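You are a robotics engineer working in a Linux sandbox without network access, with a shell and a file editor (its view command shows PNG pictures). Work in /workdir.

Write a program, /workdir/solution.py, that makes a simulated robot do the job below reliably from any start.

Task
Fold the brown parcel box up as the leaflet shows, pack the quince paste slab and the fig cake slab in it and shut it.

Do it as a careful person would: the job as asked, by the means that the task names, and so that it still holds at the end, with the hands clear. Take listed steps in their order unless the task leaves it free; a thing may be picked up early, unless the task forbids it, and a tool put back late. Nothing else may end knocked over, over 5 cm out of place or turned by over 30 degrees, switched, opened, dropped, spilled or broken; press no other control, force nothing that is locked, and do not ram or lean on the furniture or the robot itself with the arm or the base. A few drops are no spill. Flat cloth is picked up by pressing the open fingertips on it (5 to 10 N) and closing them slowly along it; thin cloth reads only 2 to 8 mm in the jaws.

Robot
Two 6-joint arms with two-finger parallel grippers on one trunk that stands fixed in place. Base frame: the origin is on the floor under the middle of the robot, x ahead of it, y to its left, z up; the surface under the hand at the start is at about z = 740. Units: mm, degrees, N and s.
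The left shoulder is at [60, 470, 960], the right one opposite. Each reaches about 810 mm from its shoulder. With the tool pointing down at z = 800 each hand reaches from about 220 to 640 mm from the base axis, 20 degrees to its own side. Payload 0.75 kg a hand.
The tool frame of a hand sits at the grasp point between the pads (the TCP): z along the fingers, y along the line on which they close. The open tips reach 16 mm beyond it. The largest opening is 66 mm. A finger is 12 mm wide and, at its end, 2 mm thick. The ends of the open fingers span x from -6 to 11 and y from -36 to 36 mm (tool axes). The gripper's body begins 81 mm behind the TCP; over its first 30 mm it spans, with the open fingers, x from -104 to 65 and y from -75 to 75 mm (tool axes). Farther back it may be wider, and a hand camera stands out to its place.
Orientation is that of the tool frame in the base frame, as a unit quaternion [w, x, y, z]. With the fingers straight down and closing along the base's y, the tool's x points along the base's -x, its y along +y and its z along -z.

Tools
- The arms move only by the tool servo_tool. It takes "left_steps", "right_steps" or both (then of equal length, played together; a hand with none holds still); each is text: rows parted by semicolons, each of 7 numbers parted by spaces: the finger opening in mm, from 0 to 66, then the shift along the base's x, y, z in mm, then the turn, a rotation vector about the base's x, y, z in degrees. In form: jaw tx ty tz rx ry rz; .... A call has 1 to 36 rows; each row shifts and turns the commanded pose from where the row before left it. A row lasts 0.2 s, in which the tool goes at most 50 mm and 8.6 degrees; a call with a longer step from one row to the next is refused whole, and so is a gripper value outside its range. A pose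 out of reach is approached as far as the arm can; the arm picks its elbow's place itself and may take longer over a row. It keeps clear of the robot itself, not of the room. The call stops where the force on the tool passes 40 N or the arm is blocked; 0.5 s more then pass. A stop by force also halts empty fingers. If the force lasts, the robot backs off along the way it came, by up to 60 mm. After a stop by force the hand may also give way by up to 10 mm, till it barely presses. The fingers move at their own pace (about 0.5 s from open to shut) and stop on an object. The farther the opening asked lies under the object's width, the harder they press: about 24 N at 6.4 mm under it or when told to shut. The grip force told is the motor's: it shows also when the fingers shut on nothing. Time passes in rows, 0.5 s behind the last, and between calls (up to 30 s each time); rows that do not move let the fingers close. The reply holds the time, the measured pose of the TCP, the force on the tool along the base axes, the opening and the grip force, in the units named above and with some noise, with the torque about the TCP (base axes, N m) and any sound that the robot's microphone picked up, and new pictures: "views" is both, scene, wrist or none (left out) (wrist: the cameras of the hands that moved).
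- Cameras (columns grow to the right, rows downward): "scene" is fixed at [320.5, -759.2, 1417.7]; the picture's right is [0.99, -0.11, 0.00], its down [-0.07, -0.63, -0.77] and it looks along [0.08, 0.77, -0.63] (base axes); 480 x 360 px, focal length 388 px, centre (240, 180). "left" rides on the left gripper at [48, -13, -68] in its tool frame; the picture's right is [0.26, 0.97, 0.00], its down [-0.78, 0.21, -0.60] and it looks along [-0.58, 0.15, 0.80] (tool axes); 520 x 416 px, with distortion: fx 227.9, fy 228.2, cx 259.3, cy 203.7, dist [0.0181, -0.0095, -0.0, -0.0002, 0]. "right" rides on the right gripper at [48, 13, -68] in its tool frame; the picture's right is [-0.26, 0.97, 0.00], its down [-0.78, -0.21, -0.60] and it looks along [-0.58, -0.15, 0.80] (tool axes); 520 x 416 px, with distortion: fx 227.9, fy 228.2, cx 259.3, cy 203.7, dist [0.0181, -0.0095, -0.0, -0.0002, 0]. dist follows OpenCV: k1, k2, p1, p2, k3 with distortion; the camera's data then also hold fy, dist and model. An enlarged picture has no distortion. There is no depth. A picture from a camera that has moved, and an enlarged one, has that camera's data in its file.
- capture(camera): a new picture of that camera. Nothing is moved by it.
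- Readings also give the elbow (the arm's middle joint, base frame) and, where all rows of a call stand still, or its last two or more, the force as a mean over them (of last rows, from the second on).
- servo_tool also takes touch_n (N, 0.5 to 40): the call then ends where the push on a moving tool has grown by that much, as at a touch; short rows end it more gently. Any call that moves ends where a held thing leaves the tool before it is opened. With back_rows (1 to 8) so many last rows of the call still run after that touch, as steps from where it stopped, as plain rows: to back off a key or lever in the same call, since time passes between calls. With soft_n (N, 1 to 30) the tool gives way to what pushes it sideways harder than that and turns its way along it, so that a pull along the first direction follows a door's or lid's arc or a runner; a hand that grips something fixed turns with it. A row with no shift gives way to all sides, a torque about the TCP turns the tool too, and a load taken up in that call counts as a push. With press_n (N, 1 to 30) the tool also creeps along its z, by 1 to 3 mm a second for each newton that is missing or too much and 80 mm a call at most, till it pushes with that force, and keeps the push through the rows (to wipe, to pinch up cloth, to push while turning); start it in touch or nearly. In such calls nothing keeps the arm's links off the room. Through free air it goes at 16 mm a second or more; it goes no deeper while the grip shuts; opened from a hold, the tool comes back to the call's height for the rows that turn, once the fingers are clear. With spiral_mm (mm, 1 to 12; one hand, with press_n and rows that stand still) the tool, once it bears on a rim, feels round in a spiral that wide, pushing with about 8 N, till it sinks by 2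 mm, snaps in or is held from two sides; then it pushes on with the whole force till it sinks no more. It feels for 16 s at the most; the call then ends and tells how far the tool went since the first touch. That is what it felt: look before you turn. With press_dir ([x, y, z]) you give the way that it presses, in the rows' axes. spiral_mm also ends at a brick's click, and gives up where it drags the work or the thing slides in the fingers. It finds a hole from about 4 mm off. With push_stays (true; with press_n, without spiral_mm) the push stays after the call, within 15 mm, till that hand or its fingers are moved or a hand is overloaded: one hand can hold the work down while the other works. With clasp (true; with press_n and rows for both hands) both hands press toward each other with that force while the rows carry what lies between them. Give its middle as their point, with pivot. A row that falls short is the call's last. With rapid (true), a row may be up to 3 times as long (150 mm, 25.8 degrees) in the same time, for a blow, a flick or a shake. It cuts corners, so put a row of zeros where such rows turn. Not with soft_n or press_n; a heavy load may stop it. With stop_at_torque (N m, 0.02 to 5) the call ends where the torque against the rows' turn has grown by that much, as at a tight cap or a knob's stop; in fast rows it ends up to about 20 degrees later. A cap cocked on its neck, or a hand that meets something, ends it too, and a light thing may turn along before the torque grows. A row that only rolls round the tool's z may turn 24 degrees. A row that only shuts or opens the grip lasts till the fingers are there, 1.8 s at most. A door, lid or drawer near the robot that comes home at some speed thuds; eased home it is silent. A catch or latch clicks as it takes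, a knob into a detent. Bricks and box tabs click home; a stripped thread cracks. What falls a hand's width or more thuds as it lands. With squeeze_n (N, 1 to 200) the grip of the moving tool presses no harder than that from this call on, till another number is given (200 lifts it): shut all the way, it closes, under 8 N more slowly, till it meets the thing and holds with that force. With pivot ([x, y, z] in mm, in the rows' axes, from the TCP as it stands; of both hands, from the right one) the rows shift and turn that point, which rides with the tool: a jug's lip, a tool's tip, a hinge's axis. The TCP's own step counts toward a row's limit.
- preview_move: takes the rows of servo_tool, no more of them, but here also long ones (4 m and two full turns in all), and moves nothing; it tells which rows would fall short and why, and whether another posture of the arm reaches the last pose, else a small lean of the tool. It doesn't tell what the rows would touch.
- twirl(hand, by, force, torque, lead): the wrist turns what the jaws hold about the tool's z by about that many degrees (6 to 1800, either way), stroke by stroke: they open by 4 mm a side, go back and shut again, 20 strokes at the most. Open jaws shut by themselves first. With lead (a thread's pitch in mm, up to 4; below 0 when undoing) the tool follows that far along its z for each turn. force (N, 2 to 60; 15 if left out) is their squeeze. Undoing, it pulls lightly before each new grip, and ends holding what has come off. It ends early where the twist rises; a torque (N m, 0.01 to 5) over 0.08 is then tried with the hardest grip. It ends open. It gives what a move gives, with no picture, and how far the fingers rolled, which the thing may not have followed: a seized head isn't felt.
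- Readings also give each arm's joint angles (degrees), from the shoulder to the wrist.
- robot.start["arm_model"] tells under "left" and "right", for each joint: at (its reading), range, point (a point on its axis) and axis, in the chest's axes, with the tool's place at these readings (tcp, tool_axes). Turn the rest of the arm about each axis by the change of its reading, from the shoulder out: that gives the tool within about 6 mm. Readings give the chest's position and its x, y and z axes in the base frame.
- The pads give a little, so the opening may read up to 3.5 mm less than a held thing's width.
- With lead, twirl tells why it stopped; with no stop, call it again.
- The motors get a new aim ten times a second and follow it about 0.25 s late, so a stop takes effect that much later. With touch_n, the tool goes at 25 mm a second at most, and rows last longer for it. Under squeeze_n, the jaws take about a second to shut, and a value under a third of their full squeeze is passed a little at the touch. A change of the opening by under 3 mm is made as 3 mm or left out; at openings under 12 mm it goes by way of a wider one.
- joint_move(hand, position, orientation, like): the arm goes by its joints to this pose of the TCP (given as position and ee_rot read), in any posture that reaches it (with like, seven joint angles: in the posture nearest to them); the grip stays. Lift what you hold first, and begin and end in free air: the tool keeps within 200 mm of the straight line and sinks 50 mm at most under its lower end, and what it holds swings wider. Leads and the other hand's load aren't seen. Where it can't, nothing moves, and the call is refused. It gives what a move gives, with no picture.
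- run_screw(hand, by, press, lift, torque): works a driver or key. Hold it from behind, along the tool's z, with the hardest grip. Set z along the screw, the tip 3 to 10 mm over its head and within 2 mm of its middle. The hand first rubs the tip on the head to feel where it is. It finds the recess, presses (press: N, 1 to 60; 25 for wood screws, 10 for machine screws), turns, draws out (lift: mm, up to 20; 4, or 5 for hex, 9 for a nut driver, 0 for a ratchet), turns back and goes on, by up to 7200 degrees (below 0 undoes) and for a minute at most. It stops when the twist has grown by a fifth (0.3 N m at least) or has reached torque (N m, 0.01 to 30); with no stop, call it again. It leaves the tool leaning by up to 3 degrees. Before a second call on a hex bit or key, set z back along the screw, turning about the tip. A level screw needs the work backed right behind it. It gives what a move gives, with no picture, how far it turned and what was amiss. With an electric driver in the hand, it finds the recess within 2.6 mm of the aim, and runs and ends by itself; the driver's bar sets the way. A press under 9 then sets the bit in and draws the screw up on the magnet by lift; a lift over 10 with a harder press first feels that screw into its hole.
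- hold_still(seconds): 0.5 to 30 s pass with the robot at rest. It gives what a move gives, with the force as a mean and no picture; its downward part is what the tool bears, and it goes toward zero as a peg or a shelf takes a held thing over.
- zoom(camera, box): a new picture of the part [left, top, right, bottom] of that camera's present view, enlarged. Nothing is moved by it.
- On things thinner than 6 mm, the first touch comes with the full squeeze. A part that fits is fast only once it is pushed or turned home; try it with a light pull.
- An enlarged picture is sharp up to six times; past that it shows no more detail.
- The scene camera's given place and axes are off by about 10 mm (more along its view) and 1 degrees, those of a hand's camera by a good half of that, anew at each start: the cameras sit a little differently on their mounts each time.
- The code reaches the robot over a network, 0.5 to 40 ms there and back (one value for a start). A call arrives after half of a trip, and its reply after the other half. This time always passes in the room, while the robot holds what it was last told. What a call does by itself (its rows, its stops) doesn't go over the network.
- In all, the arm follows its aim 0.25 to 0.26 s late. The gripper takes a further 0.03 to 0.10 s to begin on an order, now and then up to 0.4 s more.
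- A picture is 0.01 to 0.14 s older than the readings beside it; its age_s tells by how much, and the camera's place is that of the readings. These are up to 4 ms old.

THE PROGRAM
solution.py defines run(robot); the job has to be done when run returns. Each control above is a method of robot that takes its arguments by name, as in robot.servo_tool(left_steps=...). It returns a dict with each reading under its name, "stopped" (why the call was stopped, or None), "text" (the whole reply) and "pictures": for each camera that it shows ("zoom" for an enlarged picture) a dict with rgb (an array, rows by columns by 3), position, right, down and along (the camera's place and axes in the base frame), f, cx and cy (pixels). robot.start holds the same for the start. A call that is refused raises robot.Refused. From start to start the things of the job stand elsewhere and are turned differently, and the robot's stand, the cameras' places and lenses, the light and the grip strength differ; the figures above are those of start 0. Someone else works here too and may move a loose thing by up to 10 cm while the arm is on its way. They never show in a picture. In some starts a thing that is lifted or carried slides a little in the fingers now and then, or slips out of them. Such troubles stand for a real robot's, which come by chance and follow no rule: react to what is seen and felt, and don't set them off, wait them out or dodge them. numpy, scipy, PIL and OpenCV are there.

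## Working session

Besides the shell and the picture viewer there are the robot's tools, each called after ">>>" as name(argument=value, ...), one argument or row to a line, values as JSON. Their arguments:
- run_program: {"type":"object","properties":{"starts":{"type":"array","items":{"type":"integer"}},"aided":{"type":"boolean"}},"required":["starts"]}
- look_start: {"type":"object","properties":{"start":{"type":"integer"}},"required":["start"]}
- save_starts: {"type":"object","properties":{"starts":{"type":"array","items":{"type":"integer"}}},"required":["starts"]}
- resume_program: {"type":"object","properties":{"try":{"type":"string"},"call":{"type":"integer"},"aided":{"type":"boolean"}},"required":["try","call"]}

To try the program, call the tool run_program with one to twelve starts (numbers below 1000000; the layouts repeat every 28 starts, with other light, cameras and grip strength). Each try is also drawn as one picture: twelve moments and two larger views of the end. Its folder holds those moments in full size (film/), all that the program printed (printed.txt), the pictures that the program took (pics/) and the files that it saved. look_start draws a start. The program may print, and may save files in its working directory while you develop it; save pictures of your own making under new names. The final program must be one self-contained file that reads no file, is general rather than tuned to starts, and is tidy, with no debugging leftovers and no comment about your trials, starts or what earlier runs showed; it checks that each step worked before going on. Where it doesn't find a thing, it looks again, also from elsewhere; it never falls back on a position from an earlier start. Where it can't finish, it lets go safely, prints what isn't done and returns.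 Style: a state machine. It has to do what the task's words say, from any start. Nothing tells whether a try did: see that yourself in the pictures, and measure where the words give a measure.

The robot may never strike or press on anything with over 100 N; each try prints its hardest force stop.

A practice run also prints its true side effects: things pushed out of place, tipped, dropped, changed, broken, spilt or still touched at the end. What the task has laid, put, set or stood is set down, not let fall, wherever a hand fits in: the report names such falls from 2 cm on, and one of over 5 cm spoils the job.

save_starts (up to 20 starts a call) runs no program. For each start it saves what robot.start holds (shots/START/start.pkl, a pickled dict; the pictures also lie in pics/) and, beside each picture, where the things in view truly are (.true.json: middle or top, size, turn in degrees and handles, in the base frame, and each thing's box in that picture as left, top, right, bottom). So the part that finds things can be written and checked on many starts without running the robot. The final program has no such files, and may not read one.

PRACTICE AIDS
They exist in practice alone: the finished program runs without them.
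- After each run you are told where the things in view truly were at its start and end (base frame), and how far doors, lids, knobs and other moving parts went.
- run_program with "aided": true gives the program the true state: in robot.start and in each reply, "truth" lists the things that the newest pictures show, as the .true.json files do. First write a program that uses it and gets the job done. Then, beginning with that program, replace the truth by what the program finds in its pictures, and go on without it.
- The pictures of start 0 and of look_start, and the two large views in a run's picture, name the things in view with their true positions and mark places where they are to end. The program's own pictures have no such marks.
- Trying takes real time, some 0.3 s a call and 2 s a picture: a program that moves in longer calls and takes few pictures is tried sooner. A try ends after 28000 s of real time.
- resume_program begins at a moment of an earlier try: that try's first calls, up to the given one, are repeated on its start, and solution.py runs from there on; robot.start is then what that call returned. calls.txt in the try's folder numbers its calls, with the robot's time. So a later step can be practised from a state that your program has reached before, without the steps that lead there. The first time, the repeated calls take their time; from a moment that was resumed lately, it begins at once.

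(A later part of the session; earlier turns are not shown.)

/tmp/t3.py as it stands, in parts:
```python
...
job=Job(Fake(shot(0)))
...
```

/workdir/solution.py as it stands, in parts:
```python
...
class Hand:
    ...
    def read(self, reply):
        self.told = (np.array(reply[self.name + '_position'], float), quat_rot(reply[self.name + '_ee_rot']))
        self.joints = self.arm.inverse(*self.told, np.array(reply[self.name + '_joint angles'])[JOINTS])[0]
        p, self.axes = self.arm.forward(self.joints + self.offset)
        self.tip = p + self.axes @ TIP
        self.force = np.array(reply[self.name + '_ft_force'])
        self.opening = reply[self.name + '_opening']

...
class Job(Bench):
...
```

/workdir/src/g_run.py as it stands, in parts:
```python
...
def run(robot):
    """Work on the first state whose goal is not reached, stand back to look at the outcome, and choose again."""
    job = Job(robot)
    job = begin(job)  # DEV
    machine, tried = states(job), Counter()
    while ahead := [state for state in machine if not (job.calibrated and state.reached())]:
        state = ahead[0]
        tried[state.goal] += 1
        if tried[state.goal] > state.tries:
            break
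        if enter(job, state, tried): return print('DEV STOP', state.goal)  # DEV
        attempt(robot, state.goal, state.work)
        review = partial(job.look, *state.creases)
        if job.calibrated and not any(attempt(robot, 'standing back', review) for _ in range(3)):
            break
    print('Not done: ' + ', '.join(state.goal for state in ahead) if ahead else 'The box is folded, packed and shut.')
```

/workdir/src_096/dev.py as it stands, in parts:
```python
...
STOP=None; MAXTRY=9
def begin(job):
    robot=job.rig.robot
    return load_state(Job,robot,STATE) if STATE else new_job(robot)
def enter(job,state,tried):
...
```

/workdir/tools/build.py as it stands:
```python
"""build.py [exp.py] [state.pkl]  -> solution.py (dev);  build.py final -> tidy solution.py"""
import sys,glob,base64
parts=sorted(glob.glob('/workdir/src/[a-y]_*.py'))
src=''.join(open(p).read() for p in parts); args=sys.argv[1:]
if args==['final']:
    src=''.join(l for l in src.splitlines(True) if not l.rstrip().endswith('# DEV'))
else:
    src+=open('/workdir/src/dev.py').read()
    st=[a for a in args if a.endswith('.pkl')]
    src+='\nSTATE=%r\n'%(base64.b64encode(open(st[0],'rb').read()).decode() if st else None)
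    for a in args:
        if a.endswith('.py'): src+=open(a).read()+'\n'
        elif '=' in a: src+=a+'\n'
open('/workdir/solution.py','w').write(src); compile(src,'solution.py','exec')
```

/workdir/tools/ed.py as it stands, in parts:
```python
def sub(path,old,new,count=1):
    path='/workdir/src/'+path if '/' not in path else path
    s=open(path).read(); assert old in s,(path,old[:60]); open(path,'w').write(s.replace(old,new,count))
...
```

```bash
cd /workdir && cat src/f_job.py
```

```text
# ---------------------------------------------------------------- the steps of the job

SURVEY = (((-50, 150, 250), (0, 0, 0)), ((-10, 150, 150), (0, 20, 0)), ((50, 160, 120), (20, 38, 0)),
          ((30, 150, 120), (10, 25, 50)), ((60, 150, 140), (0, 0, 95)), ((60, 150, 150), (-22, 0, 45)),
          ((0, 150, 150), (0, 10, -40)), ((-30, 190, CLEAR), (0, 0, 10)))
LOOKOUTS = ((430, 360), (520, 260), (340, 440), (480, 480), (420, 180))

# Places for the box. Flat, it has to stay clear of the leaflet; its front wall can only be got at well away from
# the robot; and the flap stands so high that it has to be near the right shoulder.
NEAR, FAR, MIDDLE, RIGHT = (305, 0), (380, 0), (345, 0), (342, -125)
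ASIDE = ((420, 410), (400, 470), (470, 480))


class Job(Bench):
    def survey(self):
        """Look at the flat blank from several sides and calibrate the arms and cameras on it."""
        rig = self.rig
        self.box = box = search_blank([rig.view(camera) for camera in (*HANDS, 'scene')])
        if box is None:
            self.travel({h: (np.array([400, SIDE[h] * 150, TABLE + 300]), lean(h), 66) for h in HANDS}, CLEAR)
            raise Hitch('the flat box is not to be seen')
        views = []
        for (dx, dy, z), angles in SURVEY:
            spots = {h: np.array([max(box['x'], 310) + dx, box['y'] + SIDE[h] * dy, TABLE + z]) for h in HANDS}
            rig.move({h: [(spots[h], lean(h, *angles), 66), STILL, STILL] for h in HANDS}, mm=40, deg=7.5, free=True, views='wrist')
            views += [rig.view(h, rig.reply['pictures'][h]) for h in HANDS]
        views.append(rig.close_view(self.at(50, 0, 50), 330))
        for first in (True, False):
            seen = [v for v in views if fit_box(climb(box, [v]) if first else box, [v], {}, [(15, 4)], (30, 24, 16, 10, 6, 4, 3))[2] > 60]
            box, misfit = rig.calibrate(box, seen)
            log('calibrated', len(seen), round(misfit, 2), *(np.r_[h.offset, h.mount] for h in self.hands.values()), rig.scene_shift)  # DEV
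            views = [rig.place(v) for v in views]
        self.box, self.calibrated = box, len(seen) >= 12 and misfit < 1.5
        self.note_slabs(views[:-1])

    # ---- the slabs

    def seek(self, slab):
        """Look for a slab over both sides of the table."""
        self.slabs.pop(slab, None)
        for x, y in LOOKOUTS:
            self.travel({h: (np.array([x, SIDE[h] * y, TABLE + CLEAR]), lean(h), 66) for h in HANDS}, CLEAR)
            self.note_slabs([self.rig.view(h) for h in HANDS])
            if slab in self.slabs:
                return
        raise Hitch(f'the {slab} is not to be seen')

    def lies_aside(self, slab):
        return slab in self.packed or slab in self.slabs and 345 < self.slabs[slab][0] < 510 and abs(self.slabs[slab][1]) > 345

    def slab_grip(self, name, slab, tilt):
        """Pose that takes a slab across its width."""
        x, y, yaw = self.slabs[slab]
        spin = (15 - SIDE[name] * yaw) % 180 - 15
        return np.array([x, y, TABLE + 8]), rotv(UP * SIDE[name] * (180 - spin)) @ lean(name, tilt, 0, 180)

    def pick_up(self, slab, tilt):
        """Take a slab gently; the hand looks at it again from close above before it goes down. Returns the hand."""
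        if slab not in self.slabs:
            self.seek(slab)
        name = HANDS[int(self.slabs[slab][1] < 0)]
        for _ in range(3):
            spot, R = self.slab_grip(name, slab, tilt)
            self.travel({name: (spot + 45 * UP, R, 66)}, 0)
            seen = find_slabs(self.rig.view(name))
            log('   slab', seen, TRUTH.get(slab, {}).get('centre'), TRUTH.get(slab, {}).get('yaw'))  # DEV
            if slab not in seen:
                self.seek(slab)
                raise Hitch(f'the {slab} is not where it was')
            shift, self.slabs[slab] = seen[slab] - self.slabs[slab], seen[slab]
            if np.hypot(*shift[:2]) < 8 and abs(sind(shift[2])) < 0.1:
                break
        spot, R = spot + np.r_[shift[:2], 0], rotv(UP * ((shift[2] + 90) % 180 - 90)) @ R
        self.rig.move({name: [(spot + 25 * UP, R), (spot + 8 * UP,), STILL]}, mm=10, free=True)
        self.rig.move({name: [(spot, R), STILL]}, mm=4)
        self.rig.move({name: [(None, None, 0), STILL, STILL]}, squeeze_n=4)
        peek(self, name, 'gripped')  # DEV
        self.check_grip(name, slab)
        return name

    def check_grip(self, name, slab):
        if not 38 < self.hands[name].opening < 54:
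            del self.slabs[slab]
            raise Hitch(f'the {slab} is not in the fingers')

    def set_down(self, name, slab, spot, R):
        hand = self.hands[name]
        self.rig.move({name: [(spot + 8 * UP, R), STILL]}, mm=4, free=True)
        self.check_grip(name, slab)
        self.rig.move({name: [(spot, R, None, -1.5 * UP), STILL]}, mm=4)
        peek(self, name, 'down')  # DEV
        self.rig.move({name: [(None, None, min(66, hand.opening + 12), SLACK), STILL, STILL, (spot + 95 * UP,), STILL]}, mm=20)
        self.slabs[slab] = np.r_[spot[:2], self.slabs[slab][2]]

    def put_aside(self, slab):
        """Carry a slab, low over the table, out of the room that the box and the hands need."""
        if slab not in self.slabs:
            return self.seek(slab)
        name = self.pick_up(slab, 0)
        hand, card = self.hands[name], to_room(placed(self.box), EDGE_PANEL, np.c_[EDGE_AT, np.zeros(len(EDGE_AT))])
        spots = [np.array([x, SIDE[name] * y, hand.tip[2]]) for x, y in ASIDE]
        spot, R = max(spots, key=lambda p: min(85, np.linalg.norm(card - p, axis=1).min())), hand.axes
        self.rig.move({name: [(hand.aim + 16 * UP,), STILL]}, mm=8, free=True)
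        self.rig.move({name: [(spot + 16 * UP, R), STILL]}, mm=20, free=True)
        self.set_down(name, slab, spot, R)

    def pack(self, slab):
        """Lower a slab into its hand's half of the box, with the hand leaning away from the lid, and set it down
        toward the back wall, so that the flap finds room in front of it."""
        self.bring(MIDDLE, 30, 8)
        name = self.pick_up(slab, -14)
        hand, s, R = self.hands[name], SIDE[name], self.lean(name, -14, 0, 180)
        middle = self.at(2, s * (58 - hand.opening / 2), hand.tip[2] - TABLE + CARD)
        self.rig.move({name: [(hand.aim + 16 * UP,), STILL]}, mm=8, free=True)
        self.rig.move({name: [(self.at(-10, s * 230, 26), R), STILL]}, mm=25, deg=7, free=True)
        self.check_grip(name, slab)
        way = [(self.at(-20, s * 165, 92),), (self.at(-20, s * 37, 92),), (middle + 80 * UP,), STILL]
        self.rig.move({name: way}, mm=25, free=True)
        peek(self, name, 'over')  # DEV
        self.check_grip(name, slab)
        self.rig.move({name: [(middle + 16 * UP, R), STILL]}, mm=15, free=True)
        self.set_down(name, slab, middle + 9 * self.axes[:, 0], R)
        self.packed.add(slab)

    # ---- the end walls and their ears

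    def bring(self, place, slack=8, turn=4):
        """Slide the box under both hands till it lies square to the robot at that place."""
        for leeway in (1, 1, 1.5, 2):
            if self.angle('base') > 3:
                self.tip(0)
            off = abs(self.box['x'] - place[0]) / slack, abs(self.box['y'] - place[1]) / slack / 2, abs(self.box['yaw']) / turn
            if max(off) < leeway:
                return
            self.drag({'x': place[0], 'y': place[1], 'yaw': 0})
            self.look()
        raise Hitch('the box does not slide into place')

    def wall_top(self, name, height=0):
        """Pose with both fingertips hooked over the top of that hand's side wall."""
        return self.at(-12, SIDE[name] * 87, 72 + height), self.lean(name, 0, 56, -90), 66

    def drag(self, goal):
        start = dict(self.box)
        u = np.sign(start['yaw']) * np.clip(250 - start['x'] + 125 * abs(sind(start['yaw'])), 0, 40)

        def spot(name, height=0):
            if self.locked:
                return self.wall_top(name, height)
            return self.at(SIDE[name] * u, SIDE[name] * (125 - abs(u) / 3), CARD + 0.5 + height), self.lean(name, 0, 3, 15), 0

        self.travel({h: spot(h, 14) for h in HANDS})
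        ways = {h: [spot(h), (None, None, None, -13 * UP), STILL] for h in HANDS}
        ends = {h: spot(h)[0] for h in HANDS}
        for part in np.linspace(0, 1, 9)[1:]:
            self.box = {**start, **{key: start[key] + part * (goal[key] - start[key]) for key in goal}}
            for h in HANDS:
                pull, ends[h] = spot(h)[0] - ends[h], spot(h)[0]
                ways[h].append((*spot(h), 4.5 * pull / max(np.linalg.norm(pull), 1) - 13 * UP))
        self.rig.move({h: way + [STILL] for h, way in ways.items()}, mm=6)

    def fold_back_ear(self, name):
        """Fold a back ear flat onto the back wall, so that it springs back to stand upright."""
        s, ear = SIDE[name], name + ' back ear'
        self.bring(NEAR, 12)
        self.hold(OTHER[name], 84, -s * 35, self.lean(OTHER[name], 0, 28, 0))
        fold = Fold(self.at(84, s * 95, CARD / 2), self.axes @ [0, -s, 0], 52, 160)
        if self.angle(ear) < 14:
            self.scoop(name, fold, self.lean(name, 0, 8, 0), 52)
        self.fold_over(name, fold, self.lean(name, 0, 25, 0), max(20, self.angle(ear)), 169)

    def ear_grip(self, name, angle, tilt, spin):
        """Pose that pinches a back ear near its tip, with the back wall at that angle to the table."""
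        ear = name + ' back ear'
        tip, _ = self.on_panel(ear, 76 + spin / 18, SIDE[name] * 134, CARD / 2, base=0, back=angle, **{ear: 90})
        return tip, self.lean(name, tilt, 0, spin)

    def crease_back(self):
        """Turn the back wall up by both its ears, as far as the wrists can follow, and ease it back to rest."""
        self.bring(NEAR, 30, 8)
        start = self.angle('back')
        peak = min(94, start + 68)
        rest = sprung_back(peak - 4) + 3

        def grips(angle, load=0.0):
            return {h: (*self.ear_grip(h, angle, 22 - (angle - start), 0), None, -load * UP) for h in HANDS}

        self.pinch(grips(start), 36, 45)
        up = [grips(a, np.interp(a, [start, start + 8, peak], [0, 2, 6])) for a in np.linspace(start, peak, 17)[1:]]
        self.rig.move({h: [step[h] for step in up] + [STILL] for h in HANDS})
        peek(self, 'left', 'raised')  # DEV
        down = [grips(a, np.interp(a, [rest, peak], [1, 6])) for a in np.linspace(peak, rest, 13)[1:]]
        self.rig.move({h: [step[h] for step in down] + [STILL] for h in HANDS})
        self.rig.move({h: [(None, None, 36), STILL, STILL, (tip - 70 * R[:, 2], R, None, SLACK)]
                       for h, (tip, R, *_) in grips(rest).items()})

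    def tip(self, angle):
        """Rock the box on its back crease, onto its floor (angle 0) or onto its back wall, with one finger."""
        panel, u = ('back', 108) if angle else ('base', 5)
        way = [self.on_panel(panel, u, 0, CARD + 2, base=a)[0] for a in np.linspace(self.angle('base'), angle, 8)]
        R = self.lean('right', 0, 22, 0)
        self.travel({'right': (way[0] + 15 * UP, R, 0)}, 190)
        self.rig.move({'right': [(spot, R) for spot in way] + [STILL]}, mm=5)
        self.box['base'] = angle
        self.look()

    def crease_front(self):
        """Rock the box back, so that the front wall sticks up into the air. Pinch the wall there, bring the floor down
        by it and turn it upright against the table."""
        if self.angle('base') < 20:
            self.bring(np.add(NEAR, (4, 0)), 10, 6)
            self.tip(self.angle('back'))
        tipped, start = self.angle('base'), self.angle('front')
        if tipped < 20:
            raise Hitch('the box has not stayed on its back wall')

        def grip(base, front, play=0):
            spot, _ = self.on_panel('front', -86, 26, CARD / 2, base=base, front=front)
            return spot, self.lean('left', max(-35, base + front + play - 90), 4, 90), None, -play / 2.5 * UP

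        self.pinch({'left': grip(tipped, start)}, 38, 50, 170)
        way = [grip((1 - part) * tipped, start + part * (100 - start), 12 * part) for part in np.linspace(0, 1, 19)[1:]]
        self.rig.move({'left': way + [STILL]})
        peek(self, 'left', 'turned')  # DEV
        self.box.update(x=FAR[0], y=FAR[1], yaw=0, base=0)
        self.rig.move({'left': [grip(0, a, (a - 45) / 5) for a in range(90, 59, -5)] + [(None, None, 66), STILL, STILL]}, mm=8)
        peek(self, 'left', 'eased')  # DEV
        spot, R, *_ = grip(0, 60)
        self.rig.move({'left': [(spot - 50 * R[:, 2], R, 66, SLACK)]}, mm=15)

    def stand_front(self):
        """Fold the front wall down over the floor, so far that it springs back to stand nearly upright."""
        self.bring(FAR, 18)
        self.hold('right', 33, -17, self.lean('right', 7, 20, -90), 18, 140)
        fold = Fold(self.at(-56.5, 35, CARD / 2), self.axes[:, 0], 64.9, 400)
        self.fold_over('left', fold, self.lean('left', -12, 22, 90), self.angle('front'), 146)

    def fold_front_ears(self):
        self.bring(FAR, 30, 8)
        tilt, folds = max(-17, self.angle('front') - 90), {}
        for h, s in SIDE.items():
            crease, R = self.on_panel('front', -90, s * 95, CARD / 2)
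            folds[h] = Fold(crease, self.axes @ [0, -s, 0], 39, 160, R[:, 2])
        self.fold_tabs('front ear', folds, {h: self.lean(h, tilt, 0, -90) for h in HANDS},
                       {h: self.lean(h, tilt + 5, 15, -90) for h in HANDS}, 130)

    # ---- the side walls

    def front_grip(self, name, tipped):
        """Pose that pinches the front wall upright, with the box tipped back by that angle."""
        front = max(86 - tipped, self.angle('front'))
        tip, _ = self.on_panel('front', -95, -SIDE[name] * 20, CARD / 2, base=tipped, front=front)
        return tip, self.lean(name, tipped + front - 89, 10, -90)

    def wall_grip(self, name, tipped):
        """Pose that pinches that hand's finished side wall, with the box tipped toward it by about that angle."""
        heel, Q = self.at(0, SIDE[name] * 99.7, 0), rotv(self.axes[:, 0] * SIDE[name] * (4 - tipped))
        return heel + Q @ (self.at(-18, SIDE[name] * 95, 20) - heel), Q @ self.lean(name, -4, 0, 180)

    def take_hold(self, name, grip):
        """Pinch the box by that grip, slide it to the middle of the table and hold it down there."""
        spot, R = grip(name, self.angle('base'))
        self.pinch({name: (spot, R)}, 60, 45 if grip == self.front_grip else 65)
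        down = grip(name, 2)
        self.box.update(x=MIDDLE[0], y=MIDDLE[1], yaw=0, base=0)
        self.rig.move({name: [down, grip(name, 2), (*grip(name, 0), None, -9 * UP), STILL]}, mm=8, deg=3)
        rest = self.angle('front')
        self.look('front', hands=[OTHER[name]])
        self.box['front'] = rest

    def crease_side(self, name, grip):
        """The other hand tips the box up by its grip, so that a finger gets under the flat side, and holds it
        down while the finger pushes the side nearly upright."""
        s, other = SIDE[name], OTHER[name]
        rest = self.hands[other].aim, self.hands[other].R

        def hold_down():
            peek(self, name, 'under')  # DEV
            self.rig.move({other: [rest, (None, None, None, -9 * UP), STILL]}, mm=8, deg=3)

        (low, R), (high, Q) = grip(other, 0), grip(other, 13)
        self.rig.move({other: [(None, None, None, SLACK), (rest[0] + high - low, Q @ R.T @ rest[1]), STILL]}, mm=8, deg=3)
        fold = Fold(self.at(-30, s * 98.2, CARD / 2), self.axes @ [0, -s, 0], 136.4, 230)
        self.fold_over(name, fold, self.lean(name, 0, 33, 0), 8, 92, once_under=hold_down)
        self.look(name + ' outer', 'front', hands=[name])
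        if self.angle(name + ' outer') < 20:
            raise Hitch(f'the {name} side has not come up')

    def raise_back(self, name):
        """Take the box over from the other hand by a back ear, and hold the back wall upright by that ear."""
        start = self.angle('back')

        def grip(angle):
            tip, R = self.ear_grip(name, angle, np.interp(angle, [start, 88], [18, -20]), 180)
            return tip, R, None, -np.interp(angle, [start, 88], [1, 12]) * UP

        self.pinch({name: grip(start)}, 36, 45, 140)
        self.stand_back([OTHER[name]])
        self.rig.move({name: [grip(a) for a in np.linspace(start, 88, 14)[1:]] + [STILL]})
        self.box.update(back=60, front=70)
        aim = 88
        for _ in range(4):
            self.look('back', 'front', hands=[OTHER[name]])
            if 81 < self.angle('back') < 91:
                return
            aim += np.clip(86 - self.angle('back'), -10, 12)
            self.rig.move({name: [grip(aim), STILL, STILL]}, mm=2)
        raise Hitch('the back wall does not come upright')

    def brace(self, name):
        """Lay a finger across that hand's front ear and draw the front wall up by it, till the other finger lands on
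        the back ear. The two ears then form an arch with the hand as its keystone."""
        s, R, start = SIDE[name], self.lean(name, -12, 50, -102.5), self.angle('front')

        def place(angle):
            return self.on_panel(name + ' front ear', -109.7, s * 136.3, CARD / 2, front=angle)[0] + self.axes @ [23.5, -s * 17.5, 0]

        def push(angle):
            return self.axes @ rotv([0, angle - 52, 0]) @ [(angle - start) / 10, 0, -10]

        self.travel({name: (place(start) + 15 * UP, R, 18)})
        way = [(place(a), R, None, push(a)) for a in np.linspace(start, 87, 8)]
        self.rig.move({name: [(place(start), R), *way, (None, None, None, -20 * UP), STILL]}, mm=5)
        self.box['front'] = 86

    def fork(self, name, v, z, tilt, jaw, finger=1):
        """Pose astride a side wall, by the place of the outer fingertip (finger 1) or the inner one (-1)."""
        s = SIDE[name]
        R = self.lean(name, 0, tilt, np.interp(tilt, [12, 25], [180, np.interp(v, [140, 235], [166, 140])]))
        return self.at(-18, s * v, z) + finger * astride(self.axes @ [0, -s, 0], R, jaw), R, jaw

    def side_edge(self, name):
        """Distance and angle of a side's free edge from the crease of its outer wall."""
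        s = SIDE[name]
        _, v, z = self.axes.T @ (self.on_panel(name + ' inner', 0, s * 231.8, CARD / 2)[0] - self.at(0, s * 98.2, CARD / 2))
        return np.hypot(v, z), np.degrees(np.arctan2(z, s * v))

    def roll_side(self, name):
        """Push a side up and over its ears with the inner finger; the outer one keeps the outer wall upright."""
        rig, hand, (length, start) = self.rig, self.hands[name], self.side_edge(name)

        def under_edge(a, gap=0, height=0):
            depth, jaw = np.interp(a, [start, 85], [14, 20]), np.interp(a, [start, 85], [24, 66])
            return self.fork(name, 100.7 + length * cosd(a) + gap, 1.5 + length * sind(a) - depth + height, 28, jaw, -1)

        def between(outer, inner):
            v, z = np.subtract(inner, outer)
            return self.fork(name, *outer, np.degrees(np.arctan2(z, -v)), min(66, np.hypot(v, z)))

        self.travel({name: under_edge(start, 20, 10)}, 150)
        rig.move({name: [under_edge(start, 15)] + [under_edge(a) for a in np.linspace(start, 90, 8)] + [STILL]}, mm=15)
        peek(self, name, 'upright')  # DEV
        over = (((132, 78), (74, 109)), ((114, 61), (56, 92)), ((99, 54), (51, 80)))
        rig.move({name: [between(*tips) for tips in over] + [STILL]}, mm=8)
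        peek(self, name, 'broken')  # DEV
        down = (((99.5, 38), (50, 57)), ((99.7, 29), (58, 40)), ((99.7, 23), (68, 30)), ((99.7, 17), (72, 19)), ((99.7, 9), (71, 9)))
        rig.move({name: [between(*tips) for tips in down] + [STILL]}, mm=5, deg=3, free=True)
        peek(self, name, 'down')  # DEV
        wall = hand.tip - astride(self.axes @ [0, -SIDE[name], 0], hand.axes, hand.opening - 9)
        rig.move({name: [(wall, self.lean(name, 0, 3, 180), 0), STILL, STILL]}, mm=5, squeeze_n=200)
        peek(self, name, 'pinch')  # DEV

    def lock_side(self, name):
        """From the pinch on a rolled side, press down and lean the outer finger on its top till the tabs click in."""
        s, tip, R = SIDE[name], self.hands[name].tip, self.lean(name, 0, 0, 180)
        corner = np.r_[tip[:2], TABLE + 67] + self.axes @ [0, s * 4.5, 0]
        for tilt in (0, 6, 10, 14, 18):
            Q = rotv(self.axes[:, 0] * s * tilt)
            spot = corner + Q @ (tip - corner - self.axes @ [0, s * max(0, tilt - 5) * 0.48, 0])
            self.rig.move({name: [(spot, Q @ R, 0, -14 * UP), STILL]}, deg=2)
            peek(self, name, f'tilt {tilt}')  # DEV
            if 'click' in self.rig.reply.get('heard', ''):
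                self.box.update({name + ' outer': 90, name + ' top': 81, name + ' inner': 98, 'front': 88, 'back': 88})
                return self.locked.add(name)
        raise Hitch(f'the {name} tabs have not clicked in')

    def close_left(self):
        self.take_hold('right', self.front_grip)
        if self.angle('left outer') < 20:
            self.crease_side('left', self.front_grip)
        self.raise_back('left')
        self.brace('right')
        self.box['left outer'] -= 12
        self.look('left outer', 'front', 'back', hands=['left'])
        if not 78 < self.angle('back') < 93:
            raise Hitch('the back wall has not stayed upright')
        self.roll_side('left')
        self.lock_side('left')
        self.let_go(['left'])

    def close_right(self):
        self.take_hold('left', self.wall_grip)
        if self.angle('right outer') < 20:
            self.crease_side('right', self.wall_grip)
        self.roll_side('right')
        self.lock_side('right')
        self.let_go(['right'])

    # ---- the lid

    def lid_angle(self):
        """How far the lid leans forward from upright."""
        return self.angle('back') + self.angle('lid') - 90

    def fold_wings(self):
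        self.bring(MIDDLE, 20, 8)
        folds, poses = {}, {h: self.lean(h, -self.lid_angle(), 30, 90) for h in HANDS}
        for h, s in SIDE.items():
            crease, R = self.on_panel('lid', 188, s * 87.2, CARD / 2)
            folds[h] = Fold(crease, self.axes @ [0, -s, 0], 40, 250, R[:, 2])
        self.fold_tabs('wing', folds, poses, poses, 125)

    def flap_fold(self, lid):
        crease, R = self.on_panel('lid', 231.4, 15, CARD / 2, lid=lid + 90 - self.angle('back'))
        return Fold(crease, -R[:, 0], 44, 420, R[:, 2])

    def bend_flap(self):
        """With the left hand holding the box down, pinch the flap and swing it level; then the upper finger pushes
        it on round. It keeps enough spring to hold the lid shut by bearing on the front wall."""
        self.bring(RIGHT, 14)
        rig, start = self.rig, self.lid_angle()
        fold = self.flap_fold(start)

        def grip(a):
            return fold.at(a), self.lean('right', -start - 0.88 * a, 0, 90)

        def finger(a, gap=0):
            R = self.lean('right', -start - np.interp(a, [90, 140], [76, 60]), 0, 90)
            return fold.at(a, side=1) + astride(fold.inward, R, 26) - gap * R[:, 2], R, 26

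        self.travel({'left': self.wall_top('left', 12)})
        rig.move({'left': [self.wall_top('left'), (None, None, None, -17 * UP), STILL]}, mm=5)
        self.pinch({'right': grip(self.angle('flap'))}, 40, 35, CLEAR)
        rig.move({'right': [grip(a) for a in np.linspace(self.angle('flap'), 88, 15)] + [STILL]})
        snap(self, 'level')  # DEV
        rig.move({'right': [finger(a) for a in np.linspace(92, 140, 11)] + [STILL]})
        snap(self, 'round')  # DEV
        self.box['flap'] = FLAP_REST
        rig.move({'right': [finger(a) for a in np.linspace(135, 70, 8)] + [finger(70, 40)]})

    def shut_lid(self):
        """One finger brings the lid down, the other keeps the flap bent in till it is behind the front wall."""
        if self.lid_angle() < 15:
            self.bring(RIGHT, 25, 8)
        rig, start = self.rig, self.lid_angle()

        def fork(lid, flap=115, away=0):
            fold, tilt = self.flap_fold(lid), np.interp(lid, [0, 68], [10, -42])
            R, front = self.lean('right', tilt, 0, 90), fold.at(flap, 37, 1)
            jaw = ((front - fold.crease) @ fold.up + CARD / 2) / cosd(lid + tilt) + np.interp(flap, [106, 115], [16, 0])
            return front - astride(fold.up, R, jaw) - away * R[:, 2], R, jaw, (70 - flap) / 7 * UP

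        def press(lid, force):
            tilt, jaw = np.interp(lid, [68, 84], [-42, 2]), np.interp(lid, [70, 78], [42, 66])
            R, spot = self.lean('right', tilt, 0, 90), self.on_panel('lid', 201, 15, 0, lid=lid + 90 - self.angle('back'))[0]
            return spot + astride(-self.axes[:, 0], R, jaw), R, jaw, -force * UP

        if start < 60:
            self.travel({'right': fork(start, 70, 35)}, 238)
            rig.move({'right': [fork(start, 70, 10), STILL]}, mm=8, free=True)
            rig.move({'right': [fork(start, a) for a in range(70, 116, 9)] + [STILL]}, mm=8)
            snap(self, 'fork')  # DEV
            rig.move({'right': [fork(a) for a in np.linspace(start, 66, 14)] + [STILL]})
            snap(self, '66')  # DEV
        else:
            tip, R, jaw, _ = press(start, 0)
            self.travel({'right': (tip + 20 * UP, R, jaw)}, 160)
        rig.move({'right': [press(a, 6) for a in np.linspace(max(start, 68), 90, 12)] + [press(90, 9), STILL]})
        self.box.update(lid=180 - self.angle('back') - max(0, self.hands['right'].tip[2] - TABLE - 68) / 1.4, flap=90)
        snap(self, 'pressed')  # DEV
        self.let_go(['right'])
```

```bash
cd /workdir && cat src/a_math.py src/b_box.py src/c_vision.py; cat tools/ed.py tools/summ.py
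```

```text
import re
from collections import Counter, namedtuple
from functools import partial

import cv2
import numpy as np
from scipy.spatial.transform import Rotation

TABLE = 740.0
HANDS = ('left', 'right')
SIDE = {'left': 1, 'right': -1}
TIP = np.array([3.5, 0.0, 16.5])  # middle of the fingertips' ends, from the TCP, in tool axes
UP = np.array([0.0, 0.0, 1.0])


def unit(v):
    v = np.asarray(v, float)
    return v / np.linalg.norm(v)


def sind(a):
    return np.sin(np.radians(a))


def cosd(a):
    return np.cos(np.radians(a))


def rotv(v):
    """Rotation matrix of a rotation vector in degrees."""
    return cv2.Rodrigues(np.radians(np.asarray(v, float)))[0]


def log_rot(R):
    """Rotation vector, in degrees, of a rotation matrix."""
    return np.degrees(Rotation.from_matrix(R).as_rotvec())


def quat_rot(q):
    return Rotation.from_quat([q[1], q[2], q[3], q[0]]).as_matrix()


def frame(z, x=None, y=None):
    """Tool axes with the given z, and x or y as near as can be to the one given."""
    z = unit(z)
    if x is not None:
        x = unit(np.asarray(x, float) - z * np.dot(x, z))
        y = np.cross(z, x)
    else:
        y = unit(np.asarray(y, float) - z * np.dot(y, z))
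        x = np.cross(y, z)
    return np.column_stack([x, y, z])


def nearest_rotation(M):
    U, _, V = np.linalg.svd(M)
    return U @ V


# ---------------------------------------------------------------- the box
# Box axes: origin under the middle of the floor panel, u toward the lid, v to the left, z up.
# A box state is a dict of x, y, yaw and the angle of each crease (0 is flat); that of the base is how far
# the box has tipped over backward.

def mirrored(points):
    return list(points) + [(u, -v) for u, v in points[::-1]]


def cut_blank():
    """Panel name -> (parent, point on its crease, crease axis, outline on the flat blank)."""
    panels = {
        'base': (None, (56.5, 0), (0, 1), mirrored([(-56.5, 98.2), (56.5, 98.2)])),
        'front': ('base', (-56.5, 0), (0, 1),
                  mirrored([(-111, 3), (-114, 8), (-121.4, 10.8), (-121.4, 95), (-56.5, 95)])),
        'back': ('base', (56.5, 0), (0, -1), mirrored([(56.5, 95), (121.6, 95)])),
        'lid': ('back', (121.6, 0), (0, -1), mirrored([(121.6, 87.6), (231.6, 87.6)])),
        'flap': ('lid', (231.4, 0), (0, -1),
                 mirrored([(231.6, 82.5), (272.4, 82.4), (282.1, 79.7), (288.3, 72.1), (290.4, 61.7)])),
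    }
    ear = [(59.6, 95), (59.8, 143.5), (63.3, 146.9), (103.8, 146.8), (117.6, 122.3), (119.3, 95)]
    outer = [(-57, 98.2), (-58.3, 102), (-58.3, 163.3), (58.3, 163.3), (58.3, 102), (57, 98.2)]
    top = [(-54, 163.3), (-53.7, 170.1), (53.7, 170.1), (54, 163.3)]
    half = [(-53.7, 170.1), (-50.9, 231.8), (-40.4, 231.8), (-39, 234.6), (-20.8, 234.6), (-19.4, 231.8)]
    inner = half + [(-u, v) for u, v in half[::-1]]
    wing = [(124.4, 87.6), (126.1, 98.2), (131.1, 109.1), (140.6, 120.6), (153.8, 131.8), (170.9, 142.6),
            (205.4, 142.8), (224.9, 87.6)]
    for side, s in SIDE.items():
        for name, parent, crease, points in (
                ('outer', 'base', 98.2, outer), ('top', side + ' outer', 163.3, top),
                ('inner', side + ' top', 170.1, inner), ('front ear', 'front', 95, [(-u, v) for u, v in ear[::-1]]),
                ('back ear', 'back', 95, ear), ('wing', 'lid', 87.2, wing)):
            panels[f'{side} {name}'] = (parent, (0, s * crease), (s, 0), [(u, s * v) for u, v in points[::s]])
    return panels


PANELS = cut_blank()
NAMES = list(PANELS)
CARD = 3.0
FLAP_REST = 62  # the flap springs back to this angle after it has been bent


def placed(box):
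    """Panel name -> (R, t), which carries a point of the flat blank to its place in the room."""
    out = {}
    for name, (parent, at, axis, _) in PANELS.items():
        R, t = out[parent] if parent else (rotv([0, 0, box['yaw']]), np.array([box['x'], box['y'], TABLE]))
        Q = rotv(np.array([*axis, 0.0]) * box.get(name, 0))
        pivot = np.array([*at, CARD / 2])
        out[name] = (R @ Q, t + R @ (pivot - Q @ pivot))
    return out


def edge_samples(step=5.0):
    rows = []
    for i, name in enumerate(NAMES):
        points = np.array(PANELS[name][3], float)
        for a, b in zip(points, np.roll(points, -1, 0)):
            n = int(round(np.linalg.norm(b - a) / step))
            rows += [(i, *(a + (b - a) * (j + 0.5) / n), *unit(b - a)) for j in range(n)]
    rows = np.array(rows)
    return rows[:, 0].astype(int), rows[:, 1:3], rows[:, 3:5]


EDGE_PANEL, EDGE_AT, EDGE_DIR = edge_samples()


def to_room(places, panel, points):
    R = np.array([places[n][0] for n in NAMES])[panel]
    t = np.array([places[n][1] for n in NAMES])[panel]
    return np.einsum('nij,nj->ni', R, points) + t


def outline(places, name, z):
    points = np.array(PANELS[name][3], float)
    R, t = places[name]
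    return np.c_[points, np.full(len(points), z)] @ R.T + t


# ---------------------------------------------------------------- seeing

TABLE_COLOUR = np.array([150, 168, 186], np.float32)


def white_balance(rgb):
    """Gains that give the table top, the bluest of the bright things in a picture, its usual colour."""
    pixels = cv2.blur(rgb, (3, 3))[::4, ::4].reshape(-1, 3).astype(np.float32)
    pixels = pixels[pixels.sum(1) > 0.6 * np.percentile(pixels.sum(1), 85)]
    warm = (pixels[:, 0] - pixels[:, 2]) / pixels.sum(1)
    return TABLE_COLOUR / np.median(pixels[warm < np.percentile(warm, 15) + 0.04], axis=0)


class View:
    """One picture, freed of distortion, with the camera's pose (R, p) and simple colour maps."""

    def __init__(self, picture, camera, gains):
        self.camera = camera
        self.f = float(picture['f'])
        self.centre = np.array([picture['cx'], picture['cy']], float)
        self.rgb = picture['rgb']
        if picture.get('dist') is not None:
            K = np.array([[self.f, 0, self.centre[0]], [0, picture['fy'], self.centre[1]], [0, 0, 1]])
            square = K.copy()
            square[1, 1] = self.f
            self.rgb = cv2.undistort(self.rgb, K, np.asarray(picture['dist'], float), None, square)
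        self.R = nearest_rotation(np.column_stack([picture['right'], picture['down'], picture['along']]))
        self.p = np.array(picture['position'], float)
        self.told = (self.R, self.p)
        self.colour = cv2.GaussianBlur(self.rgb * gains, (0, 0), 0.7)
        r, g, b = cv2.split(self.colour)
        total = r + g + b + 12
        self.warm, self.red, self.contrast = (r - b) / total, (r - g) / total, r - b
        bluish = total[(self.warm < -0.03) & (total > 0.5 * np.percentile(total, 85))]
        self.light = total / (np.median(bluish) if len(bluish) > 2000 else TABLE_COLOUR.sum())
        self.card = ((self.warm > 0.07) & (self.light > 0.27) & (self.red < 0.75 * self.warm)).astype(np.float32)
        self.table = ((self.warm < -0.005) & (self.light > 0.47)).astype(np.float32)

    def project(self, points, pose=None):
        R, p = pose or (self.R, self.p)
        local = (points - p) @ R
        return self.centre - 0.5 + self.f * local[..., :2] / np.maximum(local[..., 2:], 5), local[..., 2]

    def on_level(self, xy, height):
        """Where the rays through these pixels meet a level plane at that height over the table."""
        rays = np.c_[(xy - self.centre + 0.5) / self.f, np.ones(len(xy))] @ self.R.T
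        return (self.p + rays * (TABLE + height - self.p[2]) / np.minimum(rays[:, 2:], -1e-3))[:, :2]

    @staticmethod
    def sample(image, xy):
        xy = xy.astype(np.float32)
        return cv2.remap(image, xy[..., 0], xy[..., 1], cv2.INTER_LINEAR, borderMode=cv2.BORDER_CONSTANT)

    def paint(self, mask, polygon):
        depth = (polygon - self.p) @ self.R[:, 2] - 10
        kept = []
        for i in range(len(polygon)):
            j = (i + 1) % len(polygon)
            if depth[i] > 0:
                kept.append(polygon[i])
            if depth[i] * depth[j] < 0:
                kept.append(polygon[i] + (polygon[j] - polygon[i]) * depth[i] / (depth[i] - depth[j]))
        if len(kept) > 2:
            cv2.fillPoly(mask, [np.round(self.project(np.array(kept))[0] * 8).astype(np.int32)], 1, shift=3)

    def silhouette(self, places):
        mask = np.zeros(self.warm.shape, np.uint8)
        for name in NAMES:
            for z in (0, CARD):
                self.paint(mask, outline(places, name, z))
        return mask.astype(np.float32)

    def match(self, places, reach):
        """Pair points on the model's silhouette with card-to-table steps up to reach pixels away."""
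        def pixels(flat, z):
            return self.project(to_room(places, EDGE_PANEL, np.c_[flat, np.full(len(flat), z)]))

        (under, depth), (over, _), (ahead, _) = pixels(EDGE_AT, 0), pixels(EDGE_AT, CARD), pixels(EDGE_AT + EDGE_DIR, CARD)
        along = ahead - over
        length = np.maximum(np.linalg.norm(along, axis=1), 1e-6)
        normal = np.c_[along[:, 1], -along[:, 0]] / length[:, None]
        mask = self.silhouette(places)
        gap = 2.5 + np.abs(((over - under) * normal).sum(1))[:, None] / 2
        plus, minus = (self.sample(mask, ((under + over) / 2 + s * gap * normal)[None])[0] for s in (1, -1))
        normal *= np.where(plus > minus, -1, 1)[:, None]
        upper = ((over - under) * normal).sum(1) > 0
        edge = np.where(upper[:, None], over, under)
        inside = ((edge > 3) & (edge < np.array(mask.shape[::-1]) - 4)).all(1)
        index = np.nonzero((np.minimum(plus, minus) < 0.1) & inside & (depth > 20) & (length * depth / self.f > 0.2))[0]
        if not len(index):
            return index, np.zeros((0, 3)), np.zeros((0, 2)), np.zeros((0, 2))
        k = np.arange(-reach - 3, reach + 4)
        line = edge[index, None] + k[None, :, None] * normal[index, None]
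        card, table = self.sample(self.card, line) > 0.5, self.sample(self.table, line) > 0.5
        value = self.sample(self.contrast, line)
        clean = card[:, :-6] & card[:, 1:-5] & table[:, 5:-1] & table[:, 6:]
        score = np.where(clean, (value[:, 2:-4] - value[:, 4:-2]) / (1 + (k[3:-3] / reach) ** 2), 0)
        row, best = np.arange(len(index)), score.argmax(1)
        high, low = value[row, best + 1], value[row, best + 5]
        part = sum(np.clip((value[row, best + m] - low) / np.maximum(high - low, 1), 0, 1) for m in (2, 3, 4))
        found = edge[index] + (k[best + 3] - 1.5 + part)[:, None] * normal[index]
        got = score[row, best] > 0
        index = index[got]
        return EDGE_PANEL[index], np.c_[EDGE_AT[index], CARD * upper[index]], found[got], normal[index]

    def misfit(self, places, matches, pose=None):
        panel, points, found, normal = matches
        return ((self.project(to_room(places, panel, points), pose)[0] - found) * normal).sum(1)


def robust_step(residual, x, sigma, width):
    """One Gauss-Newton step on pixel residuals, with a Cauchy loss and a zero-mean prior on x."""
    r = residual(x)
    J = np.column_stack([(residual(x + 0.02 * e) - r) / 0.02 for e in np.eye(len(x))])
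    step = np.zeros(len(x))
    for scale in (3, 3, 1, 1, 1, 1):
        w = 0.25 / width ** 2 / (1 + ((r + J @ step) / (scale * width)) ** 2)
        A = J.T @ (J * w[:, None]) + np.diag(1 / sigma ** 2)
        step = -np.linalg.solve(A, J.T @ (w * r) + x / sigma ** 2)
    return x + step, np.sqrt(np.diag(np.linalg.inv(A)))


def fit_box(box, views, free, camera_sigmas, reaches):
    """Fit the values named in free (name -> prior spread) and each camera's pose to the silhouettes.

    Returns the new box state, the spread left on each value and the number of edge points that agree."""
    keys = list(free)
    sigma = np.r_[[free[k] for k in keys], np.repeat(camera_sigmas, 3)]
    start = [(v.R, v.p) for v in views]

    def state(x):
        return {**box, **{k: box.get(k, 0) + d for k, d in zip(keys, x)}}

    def pose(x, i):
        d = x[len(keys) + 6 * i:][:6]
        return rotv(d[3:]) @ start[i][0], start[i][1] + d[:3]

    def residual(x):
        places = placed(state(x))
        return np.concatenate([v.misfit(places, v.matches, pose(x, i)) for i, v in enumerate(views)])

    x = np.zeros(len(sigma))
    for reach in reaches:
        places = placed(state(x))
        for v in views:
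            v.matches = v.match(places, reach)
        x, spread = robust_step(residual, x, sigma, max(0.8, reach / 4))
        for i, v in enumerate(views):
            v.R, v.p = pose(x, i)
    return state(x), dict(zip(keys, spread)), int((np.abs(residual(x)) < 1.2).sum())


def overlap(box, views):
    """How much more card than table the views show inside the box's silhouette."""
    places = placed(box)
    return sum(float(np.vdot(v.silhouette(places), v.card - v.table)) for v in views)


def climb(box, views):
    """Move the box about until its silhouette covers the most card and the least table."""
    best = overlap(box, views)
    for scale in (24, 8, 3):
        for _ in range(20):
            trials = [{**box, key: box[key] + scale * step} for key in ('x', 'y', 'yaw')
                      for step in ((0.3, -0.3) if key == 'yaw' else (1, -1))]
            scores = [overlap(trial, views) for trial in trials]
            if max(scores) <= best:
                break
            best, box = max(scores), trials[int(np.argmax(scores))]
    return box


def postures(box, crease, angle):
    """The ways the box can lie with a crease at that angle: with its back wall low, it may have tipped over onto that
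    wall; with its lid low, the flap is inside."""
    box = {**box, crease: angle}
    if crease == 'back' and angle < 60:
        return [{**box, 'base': 0}, {**box, 'base': angle}]
    if crease == 'lid':
        return [{**box, 'flap': FLAP_REST if angle < 60 else 180 - angle}]
    return [box]


def track_box(box, views, moved):
    """The box's new state after the creases named in moved were worked, and how many edge points agree with it."""
    before = dict(box)
    for _ in range(2):
        for key in moved:
            last = before.get(key, 0)
            angles = (last, *np.arange(0 if key == 'lid' else max(0, last - 8), 95, 4))
            trials = [trial for a in angles for trial in postures(box, key, a)]
            box = max(trials, key=lambda state: overlap(state, views) - 2 * abs(state[key] - last))
        tipped = np.linspace(0, box.get('back', 0), 7) if box.get('back', 0) < 60 else [0]
        box = max(({**box, 'base': a} for a in tipped), key=lambda state: overlap(state, views) - 30 * state['base'])
        box = climb(box, views)
    free = {'x': 5, 'y': 5, 'yaw': 2, **{key: 2 for key in NAMES if box.get(key, 0) > 3}, **{key: 8 for key in moved}}
    sigmas = [(0.7, 0.25) if view.camera in HANDS else (1.0, 0.05) for view in views]
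    return fit_box(box, views, free, sigmas, (12, 8, 5, 4, 3))


CELL = 4.0
GRID_X, GRID_Y = np.arange(-100, 900, CELL), np.arange(-700, 700, CELL)


def from_above(view, image, height):
    """An image of the view laid on a level grid (rows along x, columns along y) at that height."""
    grid = np.stack(np.broadcast_arrays(GRID_X[:, None], GRID_Y[None, :], TABLE + height), -1)
    xy, depth = view.project(grid)
    return view.sample(image, xy) * (depth > 20)


def search_blank(views):
    """Coarse place of the flat blank: the best overlap of its shape with card-coloured parts of the table."""
    evidence = sum(from_above(v, v.card - v.table, CARD) for v in views).astype(np.float32)
    half = 80
    best = (0, None)
    for yaw in range(-180, 180, 4):
        places = placed({'x': 0, 'y': 0, 'yaw': yaw})
        shape = np.zeros((2 * half + 1,) * 2, np.uint8)
        for name in NAMES:
            cv2.fillPoly(shape, [np.round(outline(places, name, 0)[:, 1::-1] / CELL + half).astype(np.int32)], 1)
        rim = cv2.dilate(shape, np.ones((15, 15), np.uint8))
        score = cv2.matchTemplate(evidence, 2 * shape.astype(np.float32) - rim, cv2.TM_CCORR)
        i, j = np.unravel_index(score.argmax(), score.shape)
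        if score[i, j] > max(best[0], 0.25 * shape.sum()):
            best = (score[i, j], {'x': GRID_X[i + half], 'y': GRID_Y[j + half], 'yaw': float(yaw)})
    return best[1]


SLABS = ('quince paste slab', 'fig cake slab')
SLAB_TOP = 21
ROUND_LABEL = np.array([(s * u, t * v, 0) for u, v in ((36, 4), (36, 14), (20, 19), (7, 19)) for s in (1, -1) for t in (1, -1)])


def find_slabs(view):
    """Slab name -> (x, y, yaw), found by the pale label on its orange or dark brown top."""
    found = {}
    red, _, blue = cv2.split(view.colour)
    brightest = cv2.dilate(blue, np.ones((31, 31)))
    for share in (0.8, 0.5, 0.7, 0.6):
        for contour in cv2.findContours((blue > share * brightest).astype(np.uint8), cv2.RETR_LIST, cv2.CHAIN_APPROX_NONE)[0]:
            if cv2.contourArea(contour, True) > -30:
                continue
            points = view.on_level(contour[:, 0], SLAB_TOP).astype(np.float32)
            (x, y), (long, wide), yaw = cv2.minAreaRect(points)
            if long < wide:
                long, wide, yaw = wide, long, yaw + 90
            if not (51 < long < 65 and 26 < wide < 37 and cv2.contourArea(cv2.convexHull(points)) > 0.9 * long * wide):
                continue
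            on, beside = (view.project(marks @ rotv([0, 0, yaw]).T + [x, y, TABLE + SLAB_TOP])[0][None]
                          for marks in (0.68 * ROUND_LABEL, ROUND_LABEL))
            reds, blues = (view.sample(image, beside) / np.median(view.sample(image, on)) for image in (red, blue))
            if reds.min() > 0 and np.median(blues) < 0.5 and np.median(reds - blues) > 0.03:
                found[SLABS[int(np.median(reds - blues) < 0.35)]] = np.array([x, y, yaw])
    return found


def sub(path,old,new,count=1):
    path='/workdir/src/'+path if '/' not in path else path
    s=open(path).read(); assert old in s,(path,old[:60]); open(path,'w').write(s.replace(old,new,count))
def between(path,a,b,new):
    path='/workdir/src/'+path if '/' not in path else path
    s=open(path).read(); i=s.index(a); j=s.index(b,i+1) if b else len(s); open(path,'w').write(s[:i]+new+s[j:])
"""summ.py RUN -> one block per start; summ.py RUN START 'goal' -> that state's log"""
import sys,glob,re
run=sys.argv[1]
if len(sys.argv)>2:
    on=False
    for l in open(f'/workdir/runs/{run}_start{sys.argv[2]}/log.txt'):
        if l.startswith('=='): on=any(g in l for g in sys.argv[3:])
        if on: print(re.sub(r'\. ',' ',re.sub(r'\[ +','[',re.sub(r'(?<=\S) +',' ',l.rstrip()))).replace('.]',']')[:200])
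    sys.exit()
for d in sorted(glob.glob(f'/workdir/runs/{run}_start*'),key=lambda d:int(d.split('start')[1])):
    blocks=re.split(r'^== ',open(d+'/log.txt').read(),flags=re.M)[1:]; out=[]
    for b in blocks:
        m=re.match(r'#(\d+) t=\d+ (.*) (\d+)\n',b); goal=m.group(2); tag=''.join(w[0] for w in goal.split())[:4]
        key={'lbei':'lbe','rbei':'rbe','bwc':'back','fwc':'front','fwu':'front','fb':'flap','ls':'lid','fei':'rfe','wi':'rw'}.get(tag)
        v=re.findall(r'look.* %s=([-\d]+)\.\d(?:/([-\d]+))?'%key,b) if key else []
        s=tag+(':'+'/'.join(v[-1]) if v else '')
        if 'locked' in goal: s+=':'+','.join(re.findall(r'tilt (\d+)',b)[-1:])
        for h in re.findall(r'HITCH (.*)',b): s+=f' <#{m.group(1)} {h[:70]}>'
        for h in re.findall(r'NOTE(#.*)',b):
            if 'click' not in h and 'left the tool' not in h and 'passed its limit' not in h: s+=f' ({h[:70]})'
        if 'REACH' in b: s+=' REACH'
        out.append(s)
    print(d.split('start')[1]+':',' '.join(out))
```

```bash
cd /workdir && python3 - <<'E'
exec(open('tools/ed.py').read())
sub('g_run.py',"    job = begin(job)  # DEV\n","")
sub('dev.py',"def begin(job):\n    robot=job.rig.robot\n","def begin(robot):\n")
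sub('/workdir/tools/build.py',"    src+=open('/workdir/src/dev.py').read()","    src=src.replace('    job = Job(robot)\\n','    job = begin(robot)\\n')+open('/workdir/src/dev.py').read()")
E
python3 tools/build.py runs/098_start3/state_121_front_wall_creased.pkl MAXTRY=2 && grep -n "begin(robot)" solution.py
```

```text
1370:    job = begin(robot)
1388:def begin(robot):
```

>>> resume_program(
  try="098_start3",
  call=121,
  aided=true,
)

```text
start 3: the program ran to its end; ended at 693 s after 275 calls; force stops 0; side effects: none; picture: runs/100_start3/film.png
truly, at the start (base frame, mm): brown parcel box middle [338.0, -7.0, 741.0], turned -56.0 degrees; quince paste slab middle [312.0, 343.0, 750.0], turned 80.0 degrees; brown parcel box inside top [342.0, -5.0, 743.0], turned -56.0 degrees; fig cake slab middle [529.0, -360.0, 750.0], turned -68.0 degrees; brown parcel box right front ear middle [331.0, -156.0, 741.0], turned to -0.0 degrees (shut 90.0, open 0.0); brown parcel box right outer wall middle [411.0, -116.0, 741.0], turned to -0.0 degrees (shut 90.0, open 0.0); brown parcel box front wall middle [264.0, -56.0, 741.0], turned to 0.0 degrees (shut 90.0, open 0.0); brown parcel box right wall top middle [430.0, -146.0, 741.0], turned to 0.0 degrees (shut 90.0, open 0.0); brown parcel box right inner wall middle [450.0, -176.0, 741.0], turned to 0.0 degrees (shut 90.0, open 0.0); brown parcel box left outer wall middle [266.0, 102.0, 741.0], turned to -0.0 degrees (shut 90.0, open 0.0); brown parcel box left wall top middle [246.0, 132.0, 741.0], turned to 0.0 degrees (shut 90.0, open 0.0); brown parcel box right back ear middle [478.0, -59.0, 741.0], turned to 0.0 degrees (shut 90.0, open 0.0); brown parcel box left inner wall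 middle [227.0, 161.0, 741.0], turned to 0.0 degrees (shut 90.0, open 0.0); brown parcel box left back ear middle [345.0, 141.0, 741.0], turned to 0.0 degrees (shut 90.0, open 0.0); brown parcel box left front ear middle [199.0, 45.0, 741.0], turned to -0.0 degrees (shut 90.0, open 0.0); brown parcel box back wall middle [413.0, 42.0, 741.0], turned to -0.0 degrees (shut 90.0, open 0.0)
truly, at the end (base frame, mm): brown parcel box right wall top middle [314.0, -214.0, 807.0], turned to 87.6 degrees (shut 90.0, open 0.0); brown parcel box left wall top middle [309.0, -23.0, 806.0], turned to 93.9 degrees (shut 90.0, open 0.0); brown parcel box right outer wall middle [314.0, -217.0, 774.0], turned to 89.6 degrees (shut 90.0, open 0.0); brown parcel box left outer wall middle [308.0, -20.0, 774.0], turned to 89.6 degrees (shut 90.0, open 0.0); brown parcel box right lid wing middle [315.0, -204.0, 780.0], turned to 93.0 degrees (shut 90.0, open 0.0); brown parcel box right inner wall middle [314.0, -210.0, 775.0], turned to 91.7 degrees (shut 90.0, open 0.0); brown parcel box left lid wing middle [310.0, -35.0, 780.0], turned to 98.9 degrees (shut 90.0, open 0.0); brown parcel box left inner wall middle [309.0, -27.0, 774.0], turned to 85.4 degrees (shut 90.0, open 0.0); brown parcel box lid middle [312.0, -119.0, 804.0], turned to 91.2 degrees (shut 90.0, open 0.0); brown parcel box front wall middle [255.0, -120.0, 774.0], turned to 89.2 degrees (shut 90.0, open 0.0); brown parcel box tuck flap middle [258.0, -120.0, 773.0], turned to 88.4 degrees (shut 90.0, open 0.0); brown parcel box back wall middle [367.0, -117.0, 774.0], turned to 91.2 degrees (shut 90.0, open 0.0)
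truly, parts that move: brown parcel box right front ear turns from 90 (shut) to 0 (open) degrees: -0 at the start, -17.9 to 172 on the way, 89.5 at the end; brown parcel box right outer wall turns from 90 (shut) to 0 (open) degrees: -0 at the start, -3.3 to 90.4 on the way, 89.6 at the end; brown parcel box front wall turns from 90 (shut) to 0 (open) degrees: 0 at the start, 0 to 144 on the way, 89.2 at the end; brown parcel box right wall top turns from 90 (shut) to 0 (open) degrees: 0 at the start, -0.3 to 98.4 on the way, 87.6 at the end; brown parcel box right inner wall turns from 90 (shut) to 0 (open) degrees: 0 at the start, -0.1 to 109.9 on the way, 91.7 at the end; brown parcel box left outer wall turns from 90 (shut) to 0 (open) degrees: -0 at the start, -0 to 90.4 on the way, 89.6 at the end; brown parcel box left wall top turns from 90 (shut) to 0 (open) degrees: 0 at the start, 0 to 98 on the way, 93.9 at the end; brown parcel box right back ear turns from 90 (shut) to 0 (open) degrees: 0 at the start, 0 to 100.4 on the way, 89.5 at the end
The box is folded, packed and shut.
```

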